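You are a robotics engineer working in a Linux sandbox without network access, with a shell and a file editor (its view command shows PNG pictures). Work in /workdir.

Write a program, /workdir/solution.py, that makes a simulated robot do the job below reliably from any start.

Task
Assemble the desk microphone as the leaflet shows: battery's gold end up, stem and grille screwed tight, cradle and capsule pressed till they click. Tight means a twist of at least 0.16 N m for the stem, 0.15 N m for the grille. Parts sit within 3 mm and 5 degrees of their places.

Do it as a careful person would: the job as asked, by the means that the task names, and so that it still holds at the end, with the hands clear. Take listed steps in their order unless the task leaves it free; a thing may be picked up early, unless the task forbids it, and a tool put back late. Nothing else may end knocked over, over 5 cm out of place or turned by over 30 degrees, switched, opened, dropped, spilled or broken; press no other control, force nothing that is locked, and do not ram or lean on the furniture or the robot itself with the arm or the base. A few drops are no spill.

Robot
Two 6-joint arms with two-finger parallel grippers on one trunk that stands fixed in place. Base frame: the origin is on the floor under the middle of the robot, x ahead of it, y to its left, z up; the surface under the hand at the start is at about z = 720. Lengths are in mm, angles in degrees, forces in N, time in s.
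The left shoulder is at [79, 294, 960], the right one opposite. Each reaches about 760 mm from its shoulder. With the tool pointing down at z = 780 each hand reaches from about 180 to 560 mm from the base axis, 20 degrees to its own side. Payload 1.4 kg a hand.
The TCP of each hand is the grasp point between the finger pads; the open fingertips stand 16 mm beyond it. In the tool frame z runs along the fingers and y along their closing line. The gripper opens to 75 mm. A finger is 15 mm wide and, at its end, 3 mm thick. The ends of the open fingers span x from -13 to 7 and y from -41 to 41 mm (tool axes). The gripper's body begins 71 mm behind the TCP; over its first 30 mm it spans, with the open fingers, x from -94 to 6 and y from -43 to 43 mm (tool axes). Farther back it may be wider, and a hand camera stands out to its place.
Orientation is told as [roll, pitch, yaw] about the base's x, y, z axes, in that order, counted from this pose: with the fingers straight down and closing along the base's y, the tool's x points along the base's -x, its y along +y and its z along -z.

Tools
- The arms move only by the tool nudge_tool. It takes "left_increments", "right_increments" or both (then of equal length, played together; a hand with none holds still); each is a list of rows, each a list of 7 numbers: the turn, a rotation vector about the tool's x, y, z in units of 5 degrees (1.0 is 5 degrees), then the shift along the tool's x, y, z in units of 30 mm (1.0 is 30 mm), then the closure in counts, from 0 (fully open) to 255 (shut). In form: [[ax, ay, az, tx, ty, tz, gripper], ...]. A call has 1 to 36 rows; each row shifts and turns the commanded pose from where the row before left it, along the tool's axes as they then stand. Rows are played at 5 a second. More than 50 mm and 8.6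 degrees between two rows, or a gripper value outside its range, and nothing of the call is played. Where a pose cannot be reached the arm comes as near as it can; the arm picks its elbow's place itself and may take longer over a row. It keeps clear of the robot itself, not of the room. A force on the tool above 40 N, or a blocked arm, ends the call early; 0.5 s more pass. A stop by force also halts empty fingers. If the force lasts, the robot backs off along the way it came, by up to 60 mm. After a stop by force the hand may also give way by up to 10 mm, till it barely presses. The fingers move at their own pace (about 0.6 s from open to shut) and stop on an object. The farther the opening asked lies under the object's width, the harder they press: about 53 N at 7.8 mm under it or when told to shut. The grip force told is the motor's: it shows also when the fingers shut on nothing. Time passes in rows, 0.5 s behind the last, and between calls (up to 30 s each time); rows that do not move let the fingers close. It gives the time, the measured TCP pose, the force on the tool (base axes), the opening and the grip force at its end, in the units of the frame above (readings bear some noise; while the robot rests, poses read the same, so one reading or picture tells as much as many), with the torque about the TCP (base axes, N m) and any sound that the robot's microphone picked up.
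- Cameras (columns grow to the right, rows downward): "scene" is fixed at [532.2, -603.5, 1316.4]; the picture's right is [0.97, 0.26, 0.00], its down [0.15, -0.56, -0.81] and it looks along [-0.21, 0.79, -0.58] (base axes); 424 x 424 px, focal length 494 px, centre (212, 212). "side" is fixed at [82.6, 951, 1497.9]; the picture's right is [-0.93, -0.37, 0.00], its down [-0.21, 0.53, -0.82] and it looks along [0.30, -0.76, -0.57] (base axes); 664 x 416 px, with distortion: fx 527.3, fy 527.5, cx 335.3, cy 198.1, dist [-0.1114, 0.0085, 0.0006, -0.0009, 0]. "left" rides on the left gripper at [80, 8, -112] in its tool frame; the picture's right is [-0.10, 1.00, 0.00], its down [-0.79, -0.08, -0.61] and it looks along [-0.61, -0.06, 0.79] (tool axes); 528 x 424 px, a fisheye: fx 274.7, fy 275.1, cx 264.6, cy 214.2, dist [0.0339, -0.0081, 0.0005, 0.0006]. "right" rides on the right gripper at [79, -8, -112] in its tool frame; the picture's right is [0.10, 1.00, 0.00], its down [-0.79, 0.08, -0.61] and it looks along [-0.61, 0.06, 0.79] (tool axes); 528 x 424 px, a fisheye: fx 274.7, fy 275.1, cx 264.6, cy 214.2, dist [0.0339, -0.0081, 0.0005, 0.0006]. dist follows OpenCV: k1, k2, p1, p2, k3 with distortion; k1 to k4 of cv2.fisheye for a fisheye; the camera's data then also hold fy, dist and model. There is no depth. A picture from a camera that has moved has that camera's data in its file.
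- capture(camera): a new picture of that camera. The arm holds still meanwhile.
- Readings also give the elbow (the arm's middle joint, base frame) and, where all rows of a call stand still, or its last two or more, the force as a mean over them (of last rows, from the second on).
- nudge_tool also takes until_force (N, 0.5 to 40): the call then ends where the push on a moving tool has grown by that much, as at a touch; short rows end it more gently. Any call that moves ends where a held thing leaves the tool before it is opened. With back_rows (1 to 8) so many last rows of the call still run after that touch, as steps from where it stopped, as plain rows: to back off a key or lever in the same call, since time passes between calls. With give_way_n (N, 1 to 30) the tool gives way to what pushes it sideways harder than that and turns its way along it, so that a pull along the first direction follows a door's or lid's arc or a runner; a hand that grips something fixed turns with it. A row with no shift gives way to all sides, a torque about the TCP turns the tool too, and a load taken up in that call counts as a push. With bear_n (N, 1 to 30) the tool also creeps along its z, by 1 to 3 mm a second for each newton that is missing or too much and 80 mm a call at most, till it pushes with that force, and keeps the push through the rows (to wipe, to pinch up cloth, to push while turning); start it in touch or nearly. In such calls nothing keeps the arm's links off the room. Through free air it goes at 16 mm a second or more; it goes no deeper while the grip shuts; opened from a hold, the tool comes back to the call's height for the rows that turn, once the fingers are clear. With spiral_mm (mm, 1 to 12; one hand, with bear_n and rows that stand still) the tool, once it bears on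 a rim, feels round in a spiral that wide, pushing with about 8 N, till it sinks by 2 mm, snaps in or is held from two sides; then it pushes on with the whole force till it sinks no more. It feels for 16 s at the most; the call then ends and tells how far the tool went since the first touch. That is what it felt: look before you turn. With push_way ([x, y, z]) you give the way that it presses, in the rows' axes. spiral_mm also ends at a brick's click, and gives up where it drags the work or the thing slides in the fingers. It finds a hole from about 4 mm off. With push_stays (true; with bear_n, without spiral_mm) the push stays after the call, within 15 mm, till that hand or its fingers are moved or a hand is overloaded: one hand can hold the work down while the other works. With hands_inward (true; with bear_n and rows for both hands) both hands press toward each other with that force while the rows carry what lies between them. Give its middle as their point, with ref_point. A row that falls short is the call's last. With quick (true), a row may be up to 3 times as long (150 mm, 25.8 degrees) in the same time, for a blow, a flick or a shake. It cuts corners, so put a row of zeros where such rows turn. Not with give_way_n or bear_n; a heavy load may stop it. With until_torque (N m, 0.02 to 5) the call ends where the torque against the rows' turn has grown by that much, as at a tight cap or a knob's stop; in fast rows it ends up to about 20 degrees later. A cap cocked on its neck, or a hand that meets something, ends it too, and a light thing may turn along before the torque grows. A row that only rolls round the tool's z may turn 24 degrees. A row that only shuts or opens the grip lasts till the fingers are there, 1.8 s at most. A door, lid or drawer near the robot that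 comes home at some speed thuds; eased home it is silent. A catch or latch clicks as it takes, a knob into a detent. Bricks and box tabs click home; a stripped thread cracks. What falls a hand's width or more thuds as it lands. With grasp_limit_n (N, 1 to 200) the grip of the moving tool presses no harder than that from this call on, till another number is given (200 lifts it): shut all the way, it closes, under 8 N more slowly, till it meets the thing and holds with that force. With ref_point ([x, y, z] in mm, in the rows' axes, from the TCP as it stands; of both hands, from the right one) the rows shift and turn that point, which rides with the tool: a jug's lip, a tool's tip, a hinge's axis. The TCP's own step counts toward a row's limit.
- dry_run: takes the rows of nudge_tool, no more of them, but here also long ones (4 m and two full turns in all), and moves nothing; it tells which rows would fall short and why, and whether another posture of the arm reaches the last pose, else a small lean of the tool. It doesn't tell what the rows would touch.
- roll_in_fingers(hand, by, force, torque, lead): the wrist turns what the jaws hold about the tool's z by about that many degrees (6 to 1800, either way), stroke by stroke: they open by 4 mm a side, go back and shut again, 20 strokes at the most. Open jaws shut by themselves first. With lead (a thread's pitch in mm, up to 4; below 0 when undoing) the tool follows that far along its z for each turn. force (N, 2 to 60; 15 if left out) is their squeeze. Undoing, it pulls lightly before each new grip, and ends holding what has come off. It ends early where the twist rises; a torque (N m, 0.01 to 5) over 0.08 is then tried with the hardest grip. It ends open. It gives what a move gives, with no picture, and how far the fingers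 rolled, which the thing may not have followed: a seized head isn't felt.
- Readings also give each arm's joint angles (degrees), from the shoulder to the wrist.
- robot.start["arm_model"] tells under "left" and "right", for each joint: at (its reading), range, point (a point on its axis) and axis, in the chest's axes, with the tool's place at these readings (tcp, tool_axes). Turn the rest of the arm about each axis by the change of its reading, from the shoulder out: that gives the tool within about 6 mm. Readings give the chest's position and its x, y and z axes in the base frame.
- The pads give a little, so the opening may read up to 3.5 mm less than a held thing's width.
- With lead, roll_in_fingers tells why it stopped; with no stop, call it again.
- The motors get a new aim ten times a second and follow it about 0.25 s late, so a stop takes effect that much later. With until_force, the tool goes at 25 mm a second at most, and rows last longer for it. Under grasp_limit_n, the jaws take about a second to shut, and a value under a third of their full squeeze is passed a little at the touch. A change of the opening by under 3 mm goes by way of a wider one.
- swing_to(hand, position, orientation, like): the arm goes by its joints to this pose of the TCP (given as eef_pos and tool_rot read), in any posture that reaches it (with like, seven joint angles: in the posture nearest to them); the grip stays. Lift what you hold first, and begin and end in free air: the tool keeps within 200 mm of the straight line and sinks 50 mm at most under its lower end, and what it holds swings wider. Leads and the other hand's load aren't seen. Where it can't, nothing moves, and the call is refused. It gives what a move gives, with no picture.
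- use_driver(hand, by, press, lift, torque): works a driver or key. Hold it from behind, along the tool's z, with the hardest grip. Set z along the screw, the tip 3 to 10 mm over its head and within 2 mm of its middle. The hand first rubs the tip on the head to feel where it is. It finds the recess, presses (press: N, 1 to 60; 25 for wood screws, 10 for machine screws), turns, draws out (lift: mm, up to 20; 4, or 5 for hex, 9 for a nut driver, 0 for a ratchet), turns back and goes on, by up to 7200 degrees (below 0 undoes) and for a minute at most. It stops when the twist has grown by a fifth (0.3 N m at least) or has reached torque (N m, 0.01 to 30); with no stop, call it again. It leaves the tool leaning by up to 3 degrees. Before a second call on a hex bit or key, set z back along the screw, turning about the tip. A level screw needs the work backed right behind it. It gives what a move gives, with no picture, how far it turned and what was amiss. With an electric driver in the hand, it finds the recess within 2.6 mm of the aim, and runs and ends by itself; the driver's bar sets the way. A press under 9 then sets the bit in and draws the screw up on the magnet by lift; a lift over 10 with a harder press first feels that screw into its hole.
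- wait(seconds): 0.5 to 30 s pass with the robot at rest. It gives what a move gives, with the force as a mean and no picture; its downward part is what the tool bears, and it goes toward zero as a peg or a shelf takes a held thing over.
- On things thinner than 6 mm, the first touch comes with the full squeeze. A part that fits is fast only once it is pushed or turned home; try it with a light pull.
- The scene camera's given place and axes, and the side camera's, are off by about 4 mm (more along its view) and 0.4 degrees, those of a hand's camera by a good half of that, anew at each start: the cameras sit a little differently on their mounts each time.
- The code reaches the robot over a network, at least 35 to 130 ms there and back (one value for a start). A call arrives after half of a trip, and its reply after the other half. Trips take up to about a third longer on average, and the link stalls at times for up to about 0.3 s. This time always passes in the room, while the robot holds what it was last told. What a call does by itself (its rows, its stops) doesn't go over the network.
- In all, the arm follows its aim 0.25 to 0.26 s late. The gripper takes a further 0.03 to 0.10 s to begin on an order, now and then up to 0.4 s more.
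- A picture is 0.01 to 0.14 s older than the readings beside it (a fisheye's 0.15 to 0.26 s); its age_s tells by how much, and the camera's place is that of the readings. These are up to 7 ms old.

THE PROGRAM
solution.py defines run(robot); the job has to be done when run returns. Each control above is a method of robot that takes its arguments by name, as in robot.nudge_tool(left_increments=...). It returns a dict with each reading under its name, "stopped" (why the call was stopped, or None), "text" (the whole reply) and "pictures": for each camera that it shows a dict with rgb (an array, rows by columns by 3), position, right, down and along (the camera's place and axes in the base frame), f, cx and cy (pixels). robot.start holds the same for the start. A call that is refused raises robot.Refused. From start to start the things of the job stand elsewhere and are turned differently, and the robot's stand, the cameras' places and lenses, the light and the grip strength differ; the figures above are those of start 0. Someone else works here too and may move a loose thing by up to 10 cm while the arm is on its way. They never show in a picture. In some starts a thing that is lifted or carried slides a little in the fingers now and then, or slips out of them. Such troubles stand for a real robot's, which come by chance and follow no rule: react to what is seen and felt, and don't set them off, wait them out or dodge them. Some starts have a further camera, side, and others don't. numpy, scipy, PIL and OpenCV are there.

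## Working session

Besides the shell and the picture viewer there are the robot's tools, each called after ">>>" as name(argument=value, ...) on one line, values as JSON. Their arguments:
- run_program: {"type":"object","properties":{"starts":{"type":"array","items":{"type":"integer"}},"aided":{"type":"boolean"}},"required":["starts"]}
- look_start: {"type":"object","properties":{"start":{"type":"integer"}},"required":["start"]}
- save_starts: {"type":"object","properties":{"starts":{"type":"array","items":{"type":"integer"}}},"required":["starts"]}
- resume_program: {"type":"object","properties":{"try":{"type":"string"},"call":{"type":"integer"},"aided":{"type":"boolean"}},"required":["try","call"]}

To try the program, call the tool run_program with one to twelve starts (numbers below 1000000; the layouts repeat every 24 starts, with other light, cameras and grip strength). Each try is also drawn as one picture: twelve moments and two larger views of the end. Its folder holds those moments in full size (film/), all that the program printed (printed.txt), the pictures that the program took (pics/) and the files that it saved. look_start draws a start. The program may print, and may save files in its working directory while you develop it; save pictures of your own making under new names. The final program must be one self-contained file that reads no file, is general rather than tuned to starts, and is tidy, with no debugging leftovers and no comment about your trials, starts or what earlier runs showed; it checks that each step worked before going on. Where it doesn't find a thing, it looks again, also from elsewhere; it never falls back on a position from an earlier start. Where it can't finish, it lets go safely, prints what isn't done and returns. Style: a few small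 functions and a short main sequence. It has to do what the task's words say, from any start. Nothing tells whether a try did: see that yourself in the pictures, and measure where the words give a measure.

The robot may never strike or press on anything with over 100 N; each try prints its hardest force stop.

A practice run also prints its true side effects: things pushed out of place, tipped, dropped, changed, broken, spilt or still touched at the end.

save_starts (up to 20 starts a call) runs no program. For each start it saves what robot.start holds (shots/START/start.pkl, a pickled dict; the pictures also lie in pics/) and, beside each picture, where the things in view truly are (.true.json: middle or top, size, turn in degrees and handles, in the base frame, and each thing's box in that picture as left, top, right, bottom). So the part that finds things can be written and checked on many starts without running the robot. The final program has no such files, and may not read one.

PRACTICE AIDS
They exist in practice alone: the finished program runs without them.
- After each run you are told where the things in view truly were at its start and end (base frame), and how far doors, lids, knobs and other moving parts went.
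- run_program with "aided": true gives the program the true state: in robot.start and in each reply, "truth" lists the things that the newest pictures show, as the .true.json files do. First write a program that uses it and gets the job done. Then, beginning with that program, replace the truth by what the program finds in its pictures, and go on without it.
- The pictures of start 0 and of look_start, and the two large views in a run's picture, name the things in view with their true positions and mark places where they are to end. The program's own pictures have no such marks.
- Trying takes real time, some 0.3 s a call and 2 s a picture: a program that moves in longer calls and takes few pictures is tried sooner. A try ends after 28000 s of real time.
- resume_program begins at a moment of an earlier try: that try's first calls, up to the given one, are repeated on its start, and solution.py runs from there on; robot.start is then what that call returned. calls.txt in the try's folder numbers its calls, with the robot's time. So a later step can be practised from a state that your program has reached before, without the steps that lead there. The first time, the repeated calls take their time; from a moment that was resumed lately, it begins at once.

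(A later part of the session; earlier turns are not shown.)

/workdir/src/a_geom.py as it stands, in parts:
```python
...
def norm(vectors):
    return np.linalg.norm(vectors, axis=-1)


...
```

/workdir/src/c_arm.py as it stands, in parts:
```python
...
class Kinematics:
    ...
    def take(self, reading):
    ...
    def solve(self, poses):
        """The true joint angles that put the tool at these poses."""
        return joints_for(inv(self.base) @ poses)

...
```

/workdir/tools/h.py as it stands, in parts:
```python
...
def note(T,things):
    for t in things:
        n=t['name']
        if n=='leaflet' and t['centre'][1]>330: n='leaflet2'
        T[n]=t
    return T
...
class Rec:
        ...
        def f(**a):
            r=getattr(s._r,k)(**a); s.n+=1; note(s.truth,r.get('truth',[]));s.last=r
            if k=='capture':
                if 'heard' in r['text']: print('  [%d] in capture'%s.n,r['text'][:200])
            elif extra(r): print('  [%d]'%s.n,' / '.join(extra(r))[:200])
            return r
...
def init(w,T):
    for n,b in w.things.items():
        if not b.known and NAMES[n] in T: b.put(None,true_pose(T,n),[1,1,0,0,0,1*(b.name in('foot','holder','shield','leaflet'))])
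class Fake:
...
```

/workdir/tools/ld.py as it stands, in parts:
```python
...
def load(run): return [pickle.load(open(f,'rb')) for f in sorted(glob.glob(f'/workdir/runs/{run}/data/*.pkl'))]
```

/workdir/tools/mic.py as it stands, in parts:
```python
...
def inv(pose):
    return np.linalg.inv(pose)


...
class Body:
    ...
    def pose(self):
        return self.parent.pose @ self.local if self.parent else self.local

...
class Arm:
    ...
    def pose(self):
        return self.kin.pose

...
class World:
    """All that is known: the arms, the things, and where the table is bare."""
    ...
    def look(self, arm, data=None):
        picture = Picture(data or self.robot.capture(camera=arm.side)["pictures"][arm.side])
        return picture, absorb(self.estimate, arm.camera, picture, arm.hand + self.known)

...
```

View /workdir/view/a.png

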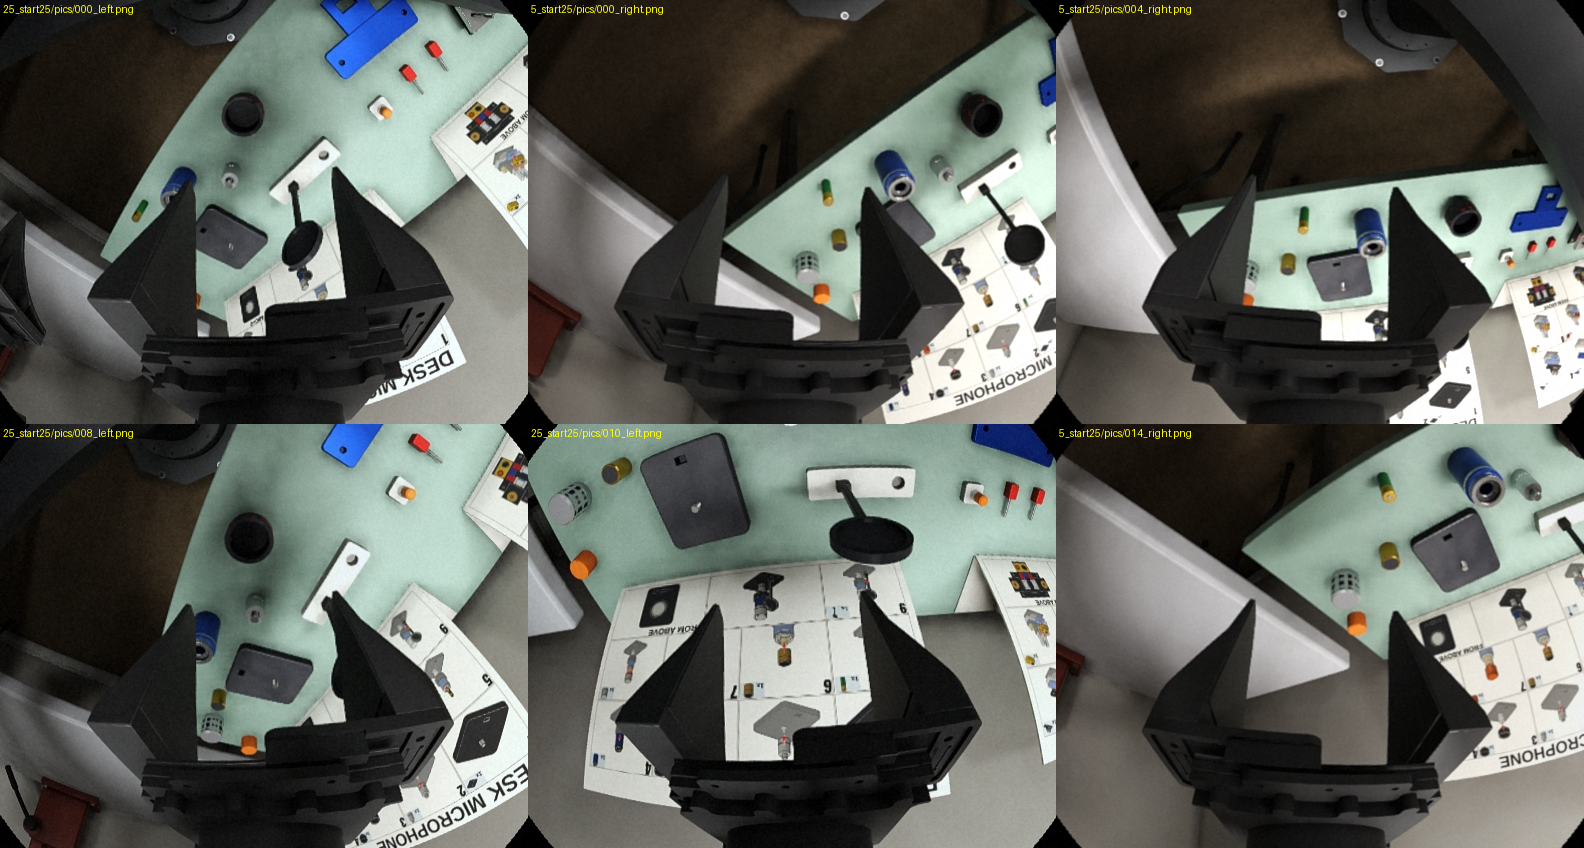

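>>> run_program(starts=[24,26,27,28,29,30,31,32,33,34,35,36], aided=true)

```text
start 24: the program ran to its end; ended at 32 s after 11 calls; force stops 0; side effects: none; picture: runs/026_start24/film.png
truly, at the start (base frame, mm): cast foot middle [370.0, 21.0, 735.0], turned 9.0 degrees; microphone body middle [522.0, 40.0, 755.0], turned 146.0 degrees; battery middle [473.0, 147.0, 745.0], turned 119.0 degrees; foam sleeve middle [474.0, -63.0, 736.0], turned 23.0 degrees; pop shield middle [500.0, 141.0, 812.0], turned -90.0 degrees; stem middle [526.0, -87.0, 744.0], turned -177.0 degrees; shock cradle middle [357.0, 227.0, 740.0], turned -133.0 degrees; capsule middle [379.0, -123.0, 736.0], turned 34.0 degrees; grille middle [539.0, -176.0, 743.0], turned -158.0 degrees; link plug middle [510.0, 315.0, 740.0], turned -90.0 degrees; camera bracket middle [400.0, 377.0, 725.0], turned -94.0 degrees; lock pin middle [514.0, 380.0, 727.0], turned -90.0 degrees; leaflet middle [654.0, 26.0, 867.0], turned -90.0 degrees; lock pin middle [514.0, 435.0, 727.0], turned -90.0 degrees; thumb nut middle [361.0, 510.0, 733.0], turned -90.0 degrees
truly, at the end (base frame, mm): cast foot middle [370.0, 21.0, 735.0], turned 9.0 degrees; microphone body middle [522.0, 40.0, 755.0], turned 146.0 degrees; battery middle [473.0, 147.0, 745.0], turned 119.0 degrees; foam sleeve middle [474.0, -63.0, 736.0], turned 23.0 degrees; pop shield middle [500.0, 141.0, 812.0], turned -90.0 degrees; stem middle [526.0, -87.0, 744.0], turned -177.0 degrees; shock cradle middle [357.0, 227.0, 740.0], turned -133.0 degrees; capsule middle [379.0, -123.0, 736.0], turned 34.0 degrees; grille middle [539.0, -176.0, 743.0], turned -158.0 degrees; leaflet middle [654.0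, 26.0, 867.0], turned -90.0 degrees; thumb nut middle [361.0, 510.0, 733.0], turned -90.0 degrees; camera bracket middle [400.0, 377.0, 725.0], turned -94.0 degrees; lock pin middle [514.0, 380.0, 727.0], turned -90.0 degrees; lock pin middle [514.0, 435.0, 727.0], turned -90.0 degrees; link plug middle [510.0, 315.0, 740.0], turned -90.0 degrees

start 26: the program ran to its end; ended at 31 s after 11 calls; force stops 0; side effects: none; picture: runs/026_start26/film.png
truly, at the start (base frame, mm): cast foot middle [497.0, -2.0, 735.0], turned -73.0 degrees; microphone body middle [488.0, -136.0, 755.0], turned 68.0 degrees; battery middle [512.0, 154.0, 745.0], turned 121.0 degrees; foam sleeve middle [608.0, -117.0, 736.0], turned 104.0 degrees; pop shield middle [550.0, 141.0, 812.0], turned -90.0 degrees; stem middle [621.0, 105.0, 744.0], turned -16.0 degrees; shock cradle middle [421.0, 199.0, 740.0], turned 3.0 degrees; capsule middle [471.0, 102.0, 736.0], turned -112.0 degrees; grille middle [531.0, -211.0, 743.0], turned 154.0 degrees; camera bracket middle [450.0, 377.0, 725.0], turned -94.0 degrees; link plug middle [560.0, 315.0, 740.0], turned -90.0 degrees; lock pin middle [564.0, 380.0, 727.0], turned -90.0 degrees; thumb nut middle [411.0, 510.0, 733.0], turned -90.0 degrees; lock pin middle [564.0, 435.0, 727.0], turned -90.0 degrees; leaflet middle [719.0, 10.0, 867.0], turned -90.0 degrees
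truly, at the end (base frame, mm): cast foot middle [497.0, -2.0, 735.0], turned -73.0 degrees; microphone body middle [488.0, -136.0, 755.0], turned 68.0 degrees; battery middle [512.0, 154.0, 745.0], turned 121.0 degrees; foam sleeve middle [608.0, -117.0, 736.0], turned 104.0 degrees; pop shield middle [550.0, 141.0, 812.0], turned -90.0 degrees; stem middle [621.0, 105.0, 744.0], turned -16.0 degrees; shock cradle middle [421.0, 199.0, 740.0], turned 3.0 degrees; capsule middle [471.0, 102.0, 736.0], turned -112.0 degrees; grille middle [531.0, -211.0, 743.0], turned 154.0 degrees; leaflet middle [719.0, 10.0, 867.0], turned -90.0 degrees; thumb nut middle [411.0, 510.0, 733.0], turned -90.0 degrees; camera bracket middle [450.0, 377.0, 725.0], turned -94.0 degrees; lock pin middle [564.0, 380.0, 727.0], turned -90.0 degrees; lock pin middle [564.0, 435.0, 727.0], turned -90.0 degrees; link plug middle [560.0, 315.0, 740.0], turned -90.0 degrees

start 27: the program ran to its end; ended at 31 s after 11 calls; force stops 0; side effects: none; picture: runs/026_start27/film.png
truly, at the start (base frame, mm): cast foot middle [321.0, 86.0, 735.0], turned -125.0 degrees; microphone body middle [466.0, 136.0, 755.0], turned 37.0 degrees; battery middle [468.0, 0.0, 745.0], turned -169.0 degrees; foam sleeve middle [450.0, 266.0, 736.0], turned 176.0 degrees; pop shield middle [400.0, 241.0, 812.0], turned -90.0 degrees; stem middle [473.0, 55.0, 744.0], turned 79.0 degrees; shock cradle middle [276.0, 302.0, 740.0], turned -101.0 degrees; capsule middle [435.0, -55.0, 736.0], turned -72.0 degrees; grille middle [274.0, -56.0, 743.0], turned -167.0 degrees; link plug middle [410.0, 415.0, 740.0], turned -90.0 degrees; camera bracket middle [300.0, 477.0, 725.0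], turned -94.0 degrees; lock pin middle [414.0, 480.0, 727.0], turned -90.0 degrees; lock pin middle [414.0, 535.0, 727.0], turned -90.0 degrees; leaflet middle [573.0, 80.0, 867.0], turned -90.0 degrees; thumb nut middle [261.0, 610.0, 733.0], turned -90.0 degrees; leaflet middle [569.0, 660.0, 867.0], turned -90.0 degrees
truly, at the end (base frame, mm): cast foot middle [321.0, 86.0, 735.0], turned -125.0 degrees; microphone body middle [466.0, 136.0, 755.0], turned 37.0 degrees; battery middle [468.0, 0.0, 745.0], turned -169.0 degrees; foam sleeve middle [450.0, 266.0, 736.0], turned 176.0 degrees; pop shield middle [400.0, 241.0, 812.0], turned -90.0 degrees; stem middle [473.0, 55.0, 744.0], turned 79.0 degrees; shock cradle middle [276.0, 302.0, 740.0], turned -101.0 degrees; capsule middle [435.0, -55.0, 736.0], turned -72.0 degrees; grille middle [274.0, -56.0, 743.0], turned -167.0 degrees; leaflet middle [573.0, 80.0, 867.0], turned -90.0 degrees; camera bracket middle [300.0, 477.0, 725.0], turned -94.0 degrees; link plug middle [410.0, 415.0, 740.0], turned -90.0 degrees; lock pin middle [414.0, 480.0, 727.0], turned -90.0 degrees; thumb nut middle [261.0, 610.0, 733.0], turned -90.0 degrees; lock pin middle [414.0, 535.0, 727.0], turned -90.0 degrees; leaflet middle [569.0, 660.0, 867.0], turned -90.0 degrees

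start 28: the program ran to its end; ended at 26 s after 11 calls; force stops 0; side effects: none; picture: runs/026_start28/film.png
truly, at the start (base frame, mm): cast foot middle [352.0, -30.0, 735.0], turned -29.0 degrees; microphone body middle [305.0, -222.0, 755.0], turned 81.0 degrees; battery middle [456.0, -8.0, 745.0], turned 108.0 degrees; foam sleeve middle [476.0, -273.0, 736.0], turned 2.0 degrees; pop shield middle [450.0, 91.0, 812.0], turned -90.0 degrees; stem middle [491.0, -60.0, 744.0], turned -70.0 degrees; shock cradle middle [321.0, 153.0, 740.0], turned -48.0 degrees; capsule middle [390.0, -240.0, 736.0], turned -17.0 degrees; grille middle [476.0, -125.0, 743.0], turned -2.0 degrees; link plug middle [460.0, 265.0, 740.0], turned -90.0 degrees; camera bracket middle [350.0, 327.0, 725.0], turned -94.0 degrees; lock pin middle [464.0, 330.0, 727.0], turned -90.0 degrees; lock pin middle [464.0, 385.0, 727.0], turned -90.0 degrees; leaflet middle [619.0, -40.0, 867.0], turned -90.0 degrees; thumb nut middle [311.0, 460.0, 733.0], turned -90.0 degrees; leaflet middle [619.0, 510.0, 867.0], turned -90.0 degrees
truly, at the end (base frame, mm): cast foot middle [352.0, -30.0, 735.0], turned -29.0 degrees; microphone body middle [305.0, -222.0, 755.0], turned 81.0 degrees; battery middle [456.0, -8.0, 745.0], turned 108.0 degrees; foam sleeve middle [476.0, -273.0, 736.0], turned 2.0 degrees; pop shield middle [450.0, 91.0, 812.0], turned -90.0 degrees; stem middle [491.0, -60.0, 744.0], turned -70.0 degrees; shock cradle middle [321.0, 153.0, 740.0], turned -48.0 degrees; capsule middle [390.0, -240.0, 736.0], turned -17.0 degrees; grille middle [476.0, -125.0, 743.0], turned -2.0 degrees; leaflet middle [619.0, -40.0, 867.0], turned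 -90.0 degrees; thumb nut middle [311.0, 460.0, 733.0], turned -90.0 degrees; camera bracket middle [350.0, 327.0, 725.0], turned -94.0 degrees; lock pin middle [464.0, 385.0, 727.0], turned -90.0 degrees; lock pin middle [464.0, 330.0, 727.0], turned -90.0 degrees; link plug middle [460.0, 265.0, 740.0], turned -90.0 degrees; spacer plate middle [321.0, 700.0, 726.0], turned -87.0 degrees

start 29: the program ran to its end; ended at 30 s after 11 calls; force stops 0; side effects: none; picture: runs/026_start29/film.png
truly, at the start (base frame, mm): cast foot middle [313.0, 4.0, 735.0], turned -112.0 degrees; microphone body middle [462.0, -228.0, 755.0], turned -68.0 degrees; battery middle [273.0, -134.0, 745.0], turned 119.0 degrees; foam sleeve middle [327.0, -157.0, 736.0], turned -22.0 degrees; pop shield middle [350.0, 141.0, 812.0], turned -90.0 degrees; stem middle [279.0, 244.0, 744.0], turned 115.0 degrees; shock cradle middle [217.0, 137.0, 740.0], turned 171.0 degrees; capsule middle [206.0, 210.0, 736.0], turned -26.0 degrees; grille middle [192.0, -81.0, 743.0], turned -68.0 degrees; leaflet middle [501.0, 77.0, 867.0], turned -90.0 degrees; link plug middle [360.0, 315.0, 740.0], turned -90.0 degrees; camera bracket middle [250.0, 377.0, 725.0], turned -94.0 degrees; lock pin middle [364.0, 380.0, 727.0], turned -90.0 degrees; lock pin middle [364.0, 435.0, 727.0], turned -90.0 degrees; thumb nut middle [211.0, 510.0, 733.0], turned -90.0 degrees
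truly, at the end (base frame, mm): cast foot middle [313.0, 4.0, 735.0], turned -112.0 degrees; microphone body middle [462.0, -228.0, 755.0], turned -68.0 degrees; battery middle [273.0, -134.0, 745.0], turned 119.0 degrees; foam sleeve middle [327.0, -157.0, 736.0], turned -22.0 degrees; pop shield middle [350.0, 141.0, 812.0], turned -90.0 degrees; stem middle [279.0, 244.0, 744.0], turned 115.0 degrees; shock cradle middle [217.0, 137.0, 740.0], turned 171.0 degrees; capsule middle [206.0, 210.0, 736.0], turned -26.0 degrees; grille middle [192.0, -81.0, 743.0], turned -68.0 degrees; camera bracket middle [250.0, 377.0, 725.0], turned -94.0 degrees; thumb nut middle [211.0, 510.0, 733.0], turned -90.0 degrees; lock pin middle [364.0, 380.0, 727.0], turned -90.0 degrees; leaflet middle [501.0, 77.0, 867.0], turned -90.0 degrees; lock pin middle [364.0, 435.0, 727.0], turned -90.0 degrees; link plug middle [360.0, 315.0, 740.0], turned -90.0 degrees; leaflet middle [519.0, 560.0, 867.0], turned -90.0 degrees

start 30: the program ran to its end; ended at 27 s after 11 calls; force stops 0; side effects: none; picture: runs/026_start30/film.png
truly, at the start (base frame, mm): cast foot middle [504.0, 59.0, 735.0], turned 91.0 degrees; microphone body middle [534.0, -93.0, 755.0], turned 0.0 degrees; battery middle [566.0, 268.0, 745.0], turned -93.0 degrees; foam sleeve middle [556.0, 192.0, 736.0], turned 73.0 degrees; pop shield middle [500.0, 191.0, 812.0], turned -90.0 degrees; stem middle [414.0, 314.0, 744.0], turned -88.0 degrees; shock cradle middle [386.0, 157.0, 740.0], turned 156.0 degrees; capsule middle [444.0, -50.0, 736.0], turned 177.0 degrees; grille middle [424.0, -132.0, 743.0], turned 59.0 degrees; link plug middle [510.0, 365.0, 740.0], turned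 -90.0 degrees; camera bracket middle [400.0, 427.0, 725.0], turned -94.0 degrees; lock pin middle [514.0, 430.0, 727.0], turned -90.0 degrees; leaflet middle [668.0, 57.0, 867.0], turned -88.0 degrees; lock pin middle [514.0, 485.0, 727.0], turned -90.0 degrees; thumb nut middle [361.0, 560.0, 733.0], turned -90.0 degrees
truly, at the end (base frame, mm): cast foot middle [504.0, 59.0, 735.0], turned 91.0 degrees; microphone body middle [534.0, -93.0, 755.0], turned 0.0 degrees; battery middle [566.0, 268.0, 745.0], turned -93.0 degrees; foam sleeve middle [556.0, 192.0, 736.0], turned 73.0 degrees; pop shield middle [500.0, 191.0, 812.0], turned -90.0 degrees; stem middle [414.0, 314.0, 744.0], turned -88.0 degrees; shock cradle middle [386.0, 157.0, 740.0], turned 156.0 degrees; capsule middle [444.0, -50.0, 736.0], turned 177.0 degrees; grille middle [424.0, -132.0, 743.0], turned 59.0 degrees; camera bracket middle [400.0, 427.0, 725.0], turned -94.0 degrees; thumb nut middle [361.0, 560.0, 733.0], turned -90.0 degrees; leaflet middle [668.0, 57.0, 867.0], turned -88.0 degrees; link plug middle [510.0, 365.0, 740.0], turned -90.0 degrees; lock pin middle [514.0, 430.0, 727.0], turned -90.0 degrees; lock pin middle [514.0, 485.0, 727.0], turned -90.0 degrees

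start 31: the program ran to its end; ended at 33 s after 11 calls; force stops 0; side effects: none; picture: runs/026_start31/film.png
truly, at the start (base frame, mm): cast foot middle [377.0, -58.0, 735.0], turned 75.0 degrees; microphone body middle [317.0, -217.0, 755.0], turned 174.0 degrees; battery middle [513.0, -189.0, 745.0], turned -162.0 degrees; foam sleeve middle [506.0, -272.0, 736.0], turned -179.0 degrees; pop shield middle [450.0, 91.0, 812.0], turned -90.0 degrees; stem middle [317.0, 44.0, 744.0], turned -148.0 degrees; shock cradle middle [330.0, 150.0, 740.0], turned -120.0 degrees; capsule middle [514.0, -107.0, 736.0], turned -11.0 degrees; grille middle [442.0, -254.0, 743.0], turned -159.0 degrees; leaflet middle [619.0, -40.0, 867.0], turned -90.0 degrees; link plug middle [460.0, 265.0, 740.0], turned -90.0 degrees; camera bracket middle [350.0, 327.0, 725.0], turned -94.0 degrees; lock pin middle [464.0, 330.0, 727.0], turned -90.0 degrees
truly, at the end (base frame, mm): cast foot middle [377.0, -58.0, 735.0], turned 75.0 degrees; microphone body middle [317.0, -217.0, 755.0], turned 174.0 degrees; battery middle [513.0, -189.0, 745.0], turned -162.0 degrees; foam sleeve middle [506.0, -272.0, 736.0], turned -179.0 degrees; pop shield middle [450.0, 91.0, 812.0], turned -90.0 degrees; stem middle [317.0, 44.0, 744.0], turned -148.0 degrees; shock cradle middle [330.0, 150.0, 740.0], turned -120.0 degrees; capsule middle [514.0, -107.0, 736.0], turned -11.0 degrees; grille middle [442.0, -254.0, 743.0], turned -159.0 degrees; leaflet middle [619.0, -40.0, 867.0], turned -90.0 degrees; thumb nut middle [311.0, 460.0, 733.0], turned -90.0 degrees; camera bracket middle [350.0, 327.0, 725.0], turned -94.0 degrees; lock pin middle [464.0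, 385.0, 727.0], turned -90.0 degrees; lock pin middle [464.0, 330.0, 727.0], turned -90.0 degrees; link plug middle [460.0, 265.0, 740.0], turned -90.0 degrees; spacer plate middle [321.0, 700.0, 726.0], turned -87.0 degrees

start 32: the program ran to its end; ended at 31 s after 11 calls; force stops 0; side effects: none; picture: runs/026_start32/film.png
truly, at the start (base frame, mm): cast foot middle [494.0, 84.0, 735.0], turned -45.0 degrees; microphone body middle [474.0, -62.0, 755.0], turned 80.0 degrees; battery middle [347.0, 68.0, 745.0], turned -74.0 degrees; foam sleeve middle [674.0, -70.0, 736.0], turned 160.0 degrees; pop shield middle [431.0, 206.0, 812.0], turned -45.0 degrees; stem middle [511.0, 216.0, 744.0], turned 114.0 degrees; shock cradle middle [362.0, 185.0, 740.0], turned 27.0 degrees; capsule middle [680.0, 28.0, 736.0], turned 91.0 degrees; grille middle [618.0, -18.0, 743.0], turned -74.0 degrees; link plug middle [315.0, 336.0, 740.0], turned -45.0 degrees; camera bracket middle [193.0, 302.0, 725.0], turned -49.0 degrees; lock pin middle [272.0, 385.0, 727.0], turned -45.0 degrees; lock pin middle [233.0, 424.0, 727.0], turned -45.0 degrees; leaflet middle [642.0, 232.0, 867.0], turned -45.0 degrees; leaflet middle [254.0, 621.0, 867.0], turned -45.0 degrees
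truly, at the end (base frame, mm): cast foot middle [494.0, 84.0, 735.0], turned -45.0 degrees; microphone body middle [474.0, -62.0, 755.0], turned 80.0 degrees; battery middle [347.0, 68.0, 745.0], turned -74.0 degrees; foam sleeve middle [674.0, -70.0, 736.0], turned 160.0 degrees; pop shield middle [431.0, 206.0, 812.0], turned -45.0 degrees; stem middle [511.0, 216.0, 744.0], turned 114.0 degrees; shock cradle middle [362.0, 185.0, 740.0], turned 27.0 degrees; capsule middle [680.0, 28.0, 736.0], turned 91.0 degrees; grille middle [618.0, -18.0, 743.0], turned -74.0 degrees; lock pin middle [233.0, 424.0, 727.0], turned -45.0 degrees; lock pin middle [272.0, 385.0, 727.0], turned -45.0 degrees; leaflet middle [254.0, 621.0, 867.0], turned -45.0 degrees; link plug middle [315.0, 336.0, 740.0], turned -45.0 degrees; camera bracket middle [193.0, 302.0, 725.0], turned -49.0 degrees; leaflet middle [642.0, 232.0, 867.0], turned -45.0 degrees; gripper body middle [-33.0, 603.0, 753.0], turned -47.0 degrees

start 33: the program ran to its end; ended at 26 s after 11 calls; force stops 0; side effects: none; picture: runs/026_start33/film.png
truly, at the start (base frame, mm): cast foot middle [456.0, -80.0, 735.0], turned 119.0 degrees; microphone body middle [367.0, -228.0, 755.0], turned -82.0 degrees; battery middle [478.0, 51.0, 745.0], turned 138.0 degrees; foam sleeve middle [332.0, -37.0, 736.0], turned 123.0 degrees; pop shield middle [450.0, 41.0, 812.0], turned -90.0 degrees; stem middle [520.0, 226.0, 744.0], turned -85.0 degrees; shock cradle middle [351.0, 105.0, 740.0], turned -51.0 degrees; capsule middle [358.0, -350.0, 736.0], turned -179.0 degrees; grille middle [317.0, -137.0, 743.0], turned -49.0 degrees; link plug middle [460.0, 215.0, 740.0], turned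 -90.0 degrees; camera bracket middle [350.0, 277.0, 725.0], turned -94.0 degrees; lock pin middle [464.0, 280.0, 727.0], turned -90.0 degrees; lock pin middle [464.0, 335.0, 727.0], turned -90.0 degrees; leaflet middle [617.0, -130.0, 867.0], turned -90.0 degrees; thumb nut middle [311.0, 410.0, 733.0], turned -90.0 degrees
truly, at the end (base frame, mm): cast foot middle [456.0, -80.0, 735.0], turned 119.0 degrees; microphone body middle [367.0, -228.0, 755.0], turned -82.0 degrees; battery middle [478.0, 51.0, 745.0], turned 138.0 degrees; foam sleeve middle [332.0, -37.0, 736.0], turned 123.0 degrees; pop shield middle [450.0, 41.0, 812.0], turned -90.0 degrees; stem middle [520.0, 226.0, 744.0], turned -85.0 degrees; shock cradle middle [351.0, 105.0, 740.0], turned -51.0 degrees; capsule middle [358.0, -350.0, 736.0], turned -179.0 degrees; grille middle [317.0, -137.0, 743.0], turned -49.0 degrees; leaflet middle [617.0, -130.0, 867.0], turned -90.0 degrees; thumb nut middle [311.0, 410.0, 733.0], turned -90.0 degrees; camera bracket middle [350.0, 277.0, 725.0], turned -94.0 degrees; lock pin middle [464.0, 335.0, 727.0], turned -90.0 degrees; lock pin middle [464.0, 280.0, 727.0], turned -90.0 degrees; spacer plate middle [321.0, 650.0, 726.0], turned -87.0 degrees; link plug middle [460.0, 215.0, 740.0], turned -90.0 degrees

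start 34: the program ran to its end; ended at 34 s after 11 calls; force stops 0; side effects: none; picture: runs/026_start34/film.png
truly, at the start (base frame, mm): cast foot middle [534.0, 60.0, 735.0], turned -167.0 degrees; microphone body middle [496.0, -113.0, 755.0], turned 140.0 degrees; battery middle [393.0, 71.0, 745.0], turned -72.0 degrees; foam sleeve middle [422.0, -197.0, 736.0], turned -152.0 degrees; pop shield middle [550.0, 191.0, 812.0], turned -90.0 degrees; stem middle [423.0, 179.0, 744.0], turned -167.0 degrees; shock cradle middle [419.0, 9.0, 740.0], turned -160.0 degrees; capsule middle [384.0, 117.0, 736.0], turned 130.0 degrees; grille middle [605.0, -122.0, 743.0], turned -55.0 degrees; camera bracket middle [450.0, 427.0, 725.0], turned -94.0 degrees; link plug middle [560.0, 365.0, 740.0], turned -90.0 degrees; lock pin middle [564.0, 430.0, 727.0], turned -90.0 degrees; lock pin middle [564.0, 485.0, 727.0], turned -90.0 degrees; thumb nut middle [411.0, 560.0, 733.0], turned -90.0 degrees; leaflet middle [723.0, 15.0, 867.0], turned -90.0 degrees
truly, at the end (base frame, mm): cast foot middle [534.0, 60.0, 735.0], turned -167.0 degrees; microphone body middle [496.0, -113.0, 755.0], turned 140.0 degrees; battery middle [393.0, 71.0, 745.0], turned -72.0 degrees; foam sleeve middle [422.0, -197.0, 736.0], turned -152.0 degrees; pop shield middle [550.0, 191.0, 812.0], turned -90.0 degrees; stem middle [423.0, 179.0, 744.0], turned -167.0 degrees; shock cradle middle [419.0, 9.0, 740.0], turned -160.0 degrees; capsule middle [384.0, 117.0, 736.0], turned 130.0 degrees; grille middle [605.0, -122.0, 743.0], turned -55.0 degrees; leaflet middle [723.0, 15.0, 867.0], turned -90.0 degrees; thumb nut middle [411.0, 560.0, 733.0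], turned -90.0 degrees; camera bracket middle [450.0, 427.0, 725.0], turned -94.0 degrees; link plug middle [560.0, 365.0, 740.0], turned -90.0 degrees; lock pin middle [564.0, 430.0, 727.0], turned -90.0 degrees; lock pin middle [564.0, 485.0, 727.0], turned -90.0 degrees

start 35: the program ran to its end; ended at 28 s after 11 calls; force stops 0; side effects: none; picture: runs/026_start35/film.png
truly, at the start (base frame, mm): cast foot middle [462.0, 12.0, 735.0], turned 146.0 degrees; microphone body middle [491.0, -116.0, 755.0], turned 119.0 degrees; battery middle [424.0, 150.0, 745.0], turned 63.0 degrees; foam sleeve middle [416.0, -241.0, 736.0], turned -128.0 degrees; pop shield middle [550.0, 141.0, 812.0], turned -90.0 degrees; stem middle [433.0, 241.0, 744.0], turned -133.0 degrees; shock cradle middle [599.0, 55.0, 740.0], turned -132.0 degrees; capsule middle [610.0, -159.0, 736.0], turned 113.0 degrees; grille middle [494.0, -199.0, 743.0], turned 174.0 degrees; camera bracket middle [450.0, 377.0, 725.0], turned -94.0 degrees; link plug middle [560.0, 315.0, 740.0], turned -90.0 degrees
truly, at the end (base frame, mm): cast foot middle [462.0, 12.0, 735.0], turned 146.0 degrees; microphone body middle [491.0, -116.0, 755.0], turned 119.0 degrees; battery middle [424.0, 150.0, 745.0], turned 63.0 degrees; foam sleeve middle [416.0, -241.0, 736.0], turned -128.0 degrees; pop shield middle [550.0, 141.0, 812.0], turned -90.0 degrees; stem middle [433.0, 241.0, 744.0], turned -133.0 degrees; shock cradle middle [599.0, 55.0, 740.0], turned -132.0 degrees; capsule middle [610.0, -159.0, 736.0], turned 113.0 degrees; grille middle [494.0, -199.0, 743.0], turned 174.0 degrees; leaflet middle [719.0, 10.0, 867.0], turned -90.0 degrees; thumb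 nut middle [411.0, 510.0, 733.0], turned -90.0 degrees; camera bracket middle [450.0, 377.0, 725.0], turned -94.0 degrees; lock pin middle [564.0, 380.0, 727.0], turned -90.0 degrees; lock pin middle [564.0, 435.0, 727.0], turned -90.0 degrees; link plug middle [560.0, 315.0, 740.0], turned -90.0 degrees

start 36: the program ran to its end; ended at 33 s after 11 calls; force stops 0; side effects: none; picture: runs/026_start36/film.png
truly, at the start (base frame, mm): cast foot middle [504.0, 130.0, 735.0], turned 6.0 degrees; microphone body middle [467.0, -108.0, 755.0], turned -27.0 degrees; battery middle [362.0, 102.0, 745.0], turned -107.0 degrees; foam sleeve middle [366.0, 246.0, 736.0], turned -67.0 degrees; pop shield middle [500.0, 241.0, 812.0], turned -90.0 degrees; stem middle [370.0, 340.0, 744.0], turned 153.0 degrees; shock cradle middle [602.0, 356.0, 740.0], turned 145.0 degrees; capsule middle [471.0, 5.0, 736.0], turned 60.0 degrees; grille middle [535.0, 9.0, 743.0], turned 105.0 degrees; link plug middle [510.0, 415.0, 740.0], turned -90.0 degrees; camera bracket middle [400.0, 477.0, 725.0], turned -94.0 degrees; lock pin middle [514.0, 480.0, 727.0], turned -90.0 degrees; leaflet middle [654.0, 74.0, 867.0], turned -89.0 degrees; lock pin middle [514.0, 535.0, 727.0], turned -90.0 degrees; thumb nut middle [361.0, 610.0, 733.0], turned -90.0 degrees
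truly, at the end (base frame, mm): cast foot middle [504.0, 130.0, 735.0], turned 6.0 degrees; microphone body middle [467.0, -108.0, 755.0], turned -27.0 degrees; battery middle [362.0, 102.0, 745.0], turned -107.0 degrees; foam sleeve middle [366.0, 246.0, 736.0], turned -67.0 degrees; pop shield middle [500.0, 241.0, 812.0], turned -90.0 degrees; stem middle [370.0, 340.0, 744.0], turned 153.0 degrees; shock cradle middle [602.0, 356.0, 740.0], turned 145.0 degrees; capsule middle [471.0, 5.0, 736.0], turned 60.0 degrees; grille middle [535.0, 9.0, 743.0], turned 105.0 degrees; leaflet middle [654.0, 74.0, 867.0], turned -89.0 degrees; camera bracket middle [400.0, 477.0, 725.0], turned -94.0 degrees; thumb nut middle [361.0, 610.0, 733.0], turned -90.0 degrees; link plug middle [510.0, 415.0, 740.0], turned -90.0 degrees; lock pin middle [514.0, 480.0, 727.0], turned -90.0 degrees; lock pin middle [514.0, 535.0, 727.0], turned -90.0 degrees
```

```bash
cd /workdir; cat > tools/sv.py <<'E'
import sys; sys.path.insert(0,'/workdir/tools')
from h import *
import glob
def loadsv(f):
    st,D=pickle.load(open(f,'rb'));T=note({},st['truth'])
    for d in D:
        for k,v in note({},d['truth']).items(): T.setdefault(k,v)
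    D=[dict(side=h,r=st,pic=st['pictures'][h],truth=st['truth']) for h in('left','right')]+D
    return st,D,T
def files(): return sorted(glob.glob('/workdir/runs/*/survey.pkl'),key=lambda f:int(f.split('start')[1].split('/')[0]))
E
python3 - <<'E'
import sys; sys.path.insert(0,'/workdir/tools')
from sv import *
st,D,T=loadsv('runs/025_start25/survey.pkl');w=World(Fake(st));init(w,T);rays=[]
px={1:(292,328),5:(293,241),4:(55,196)}
for i,d in enumerate(D):
    w.take(d['r']);a=w.arms[d['side']=='right'];pic,S=w.look(a,d['pic'])
    if i in px:
        p=d['pic'];u=cv2.fisheye.undistortPoints(np.array([[px[i]]],float),np.array([[p['f'],0,p['cx']],[0,p['fy'],p['cy']],[0,0,1]]),np.array(p['dist']))[0,0]
        v=a.camera.pose[:3,:3]@[*u,1];rays.append((a.camera.pose[:3,3],v/norm(v)))
A=sum(np.eye(3)-np.outer(v,v) for o,v in rays);b=sum((np.eye(3)-np.outer(v,v))@o for o,v in rays);x=np.linalg.solve(A,b);print(x,[norm(np.cross(x-o,v)) for o,v in rays])
print(inv(w.things['holder'].pose)@[*x,1])
E
```

```text
[867.8 -18.1 744.7] [np.float64(4.046255187848513), np.float64(9.813336693753264), np.float64(5.7685473333120365)]
[468.  150.8  24.7   1. ]
```

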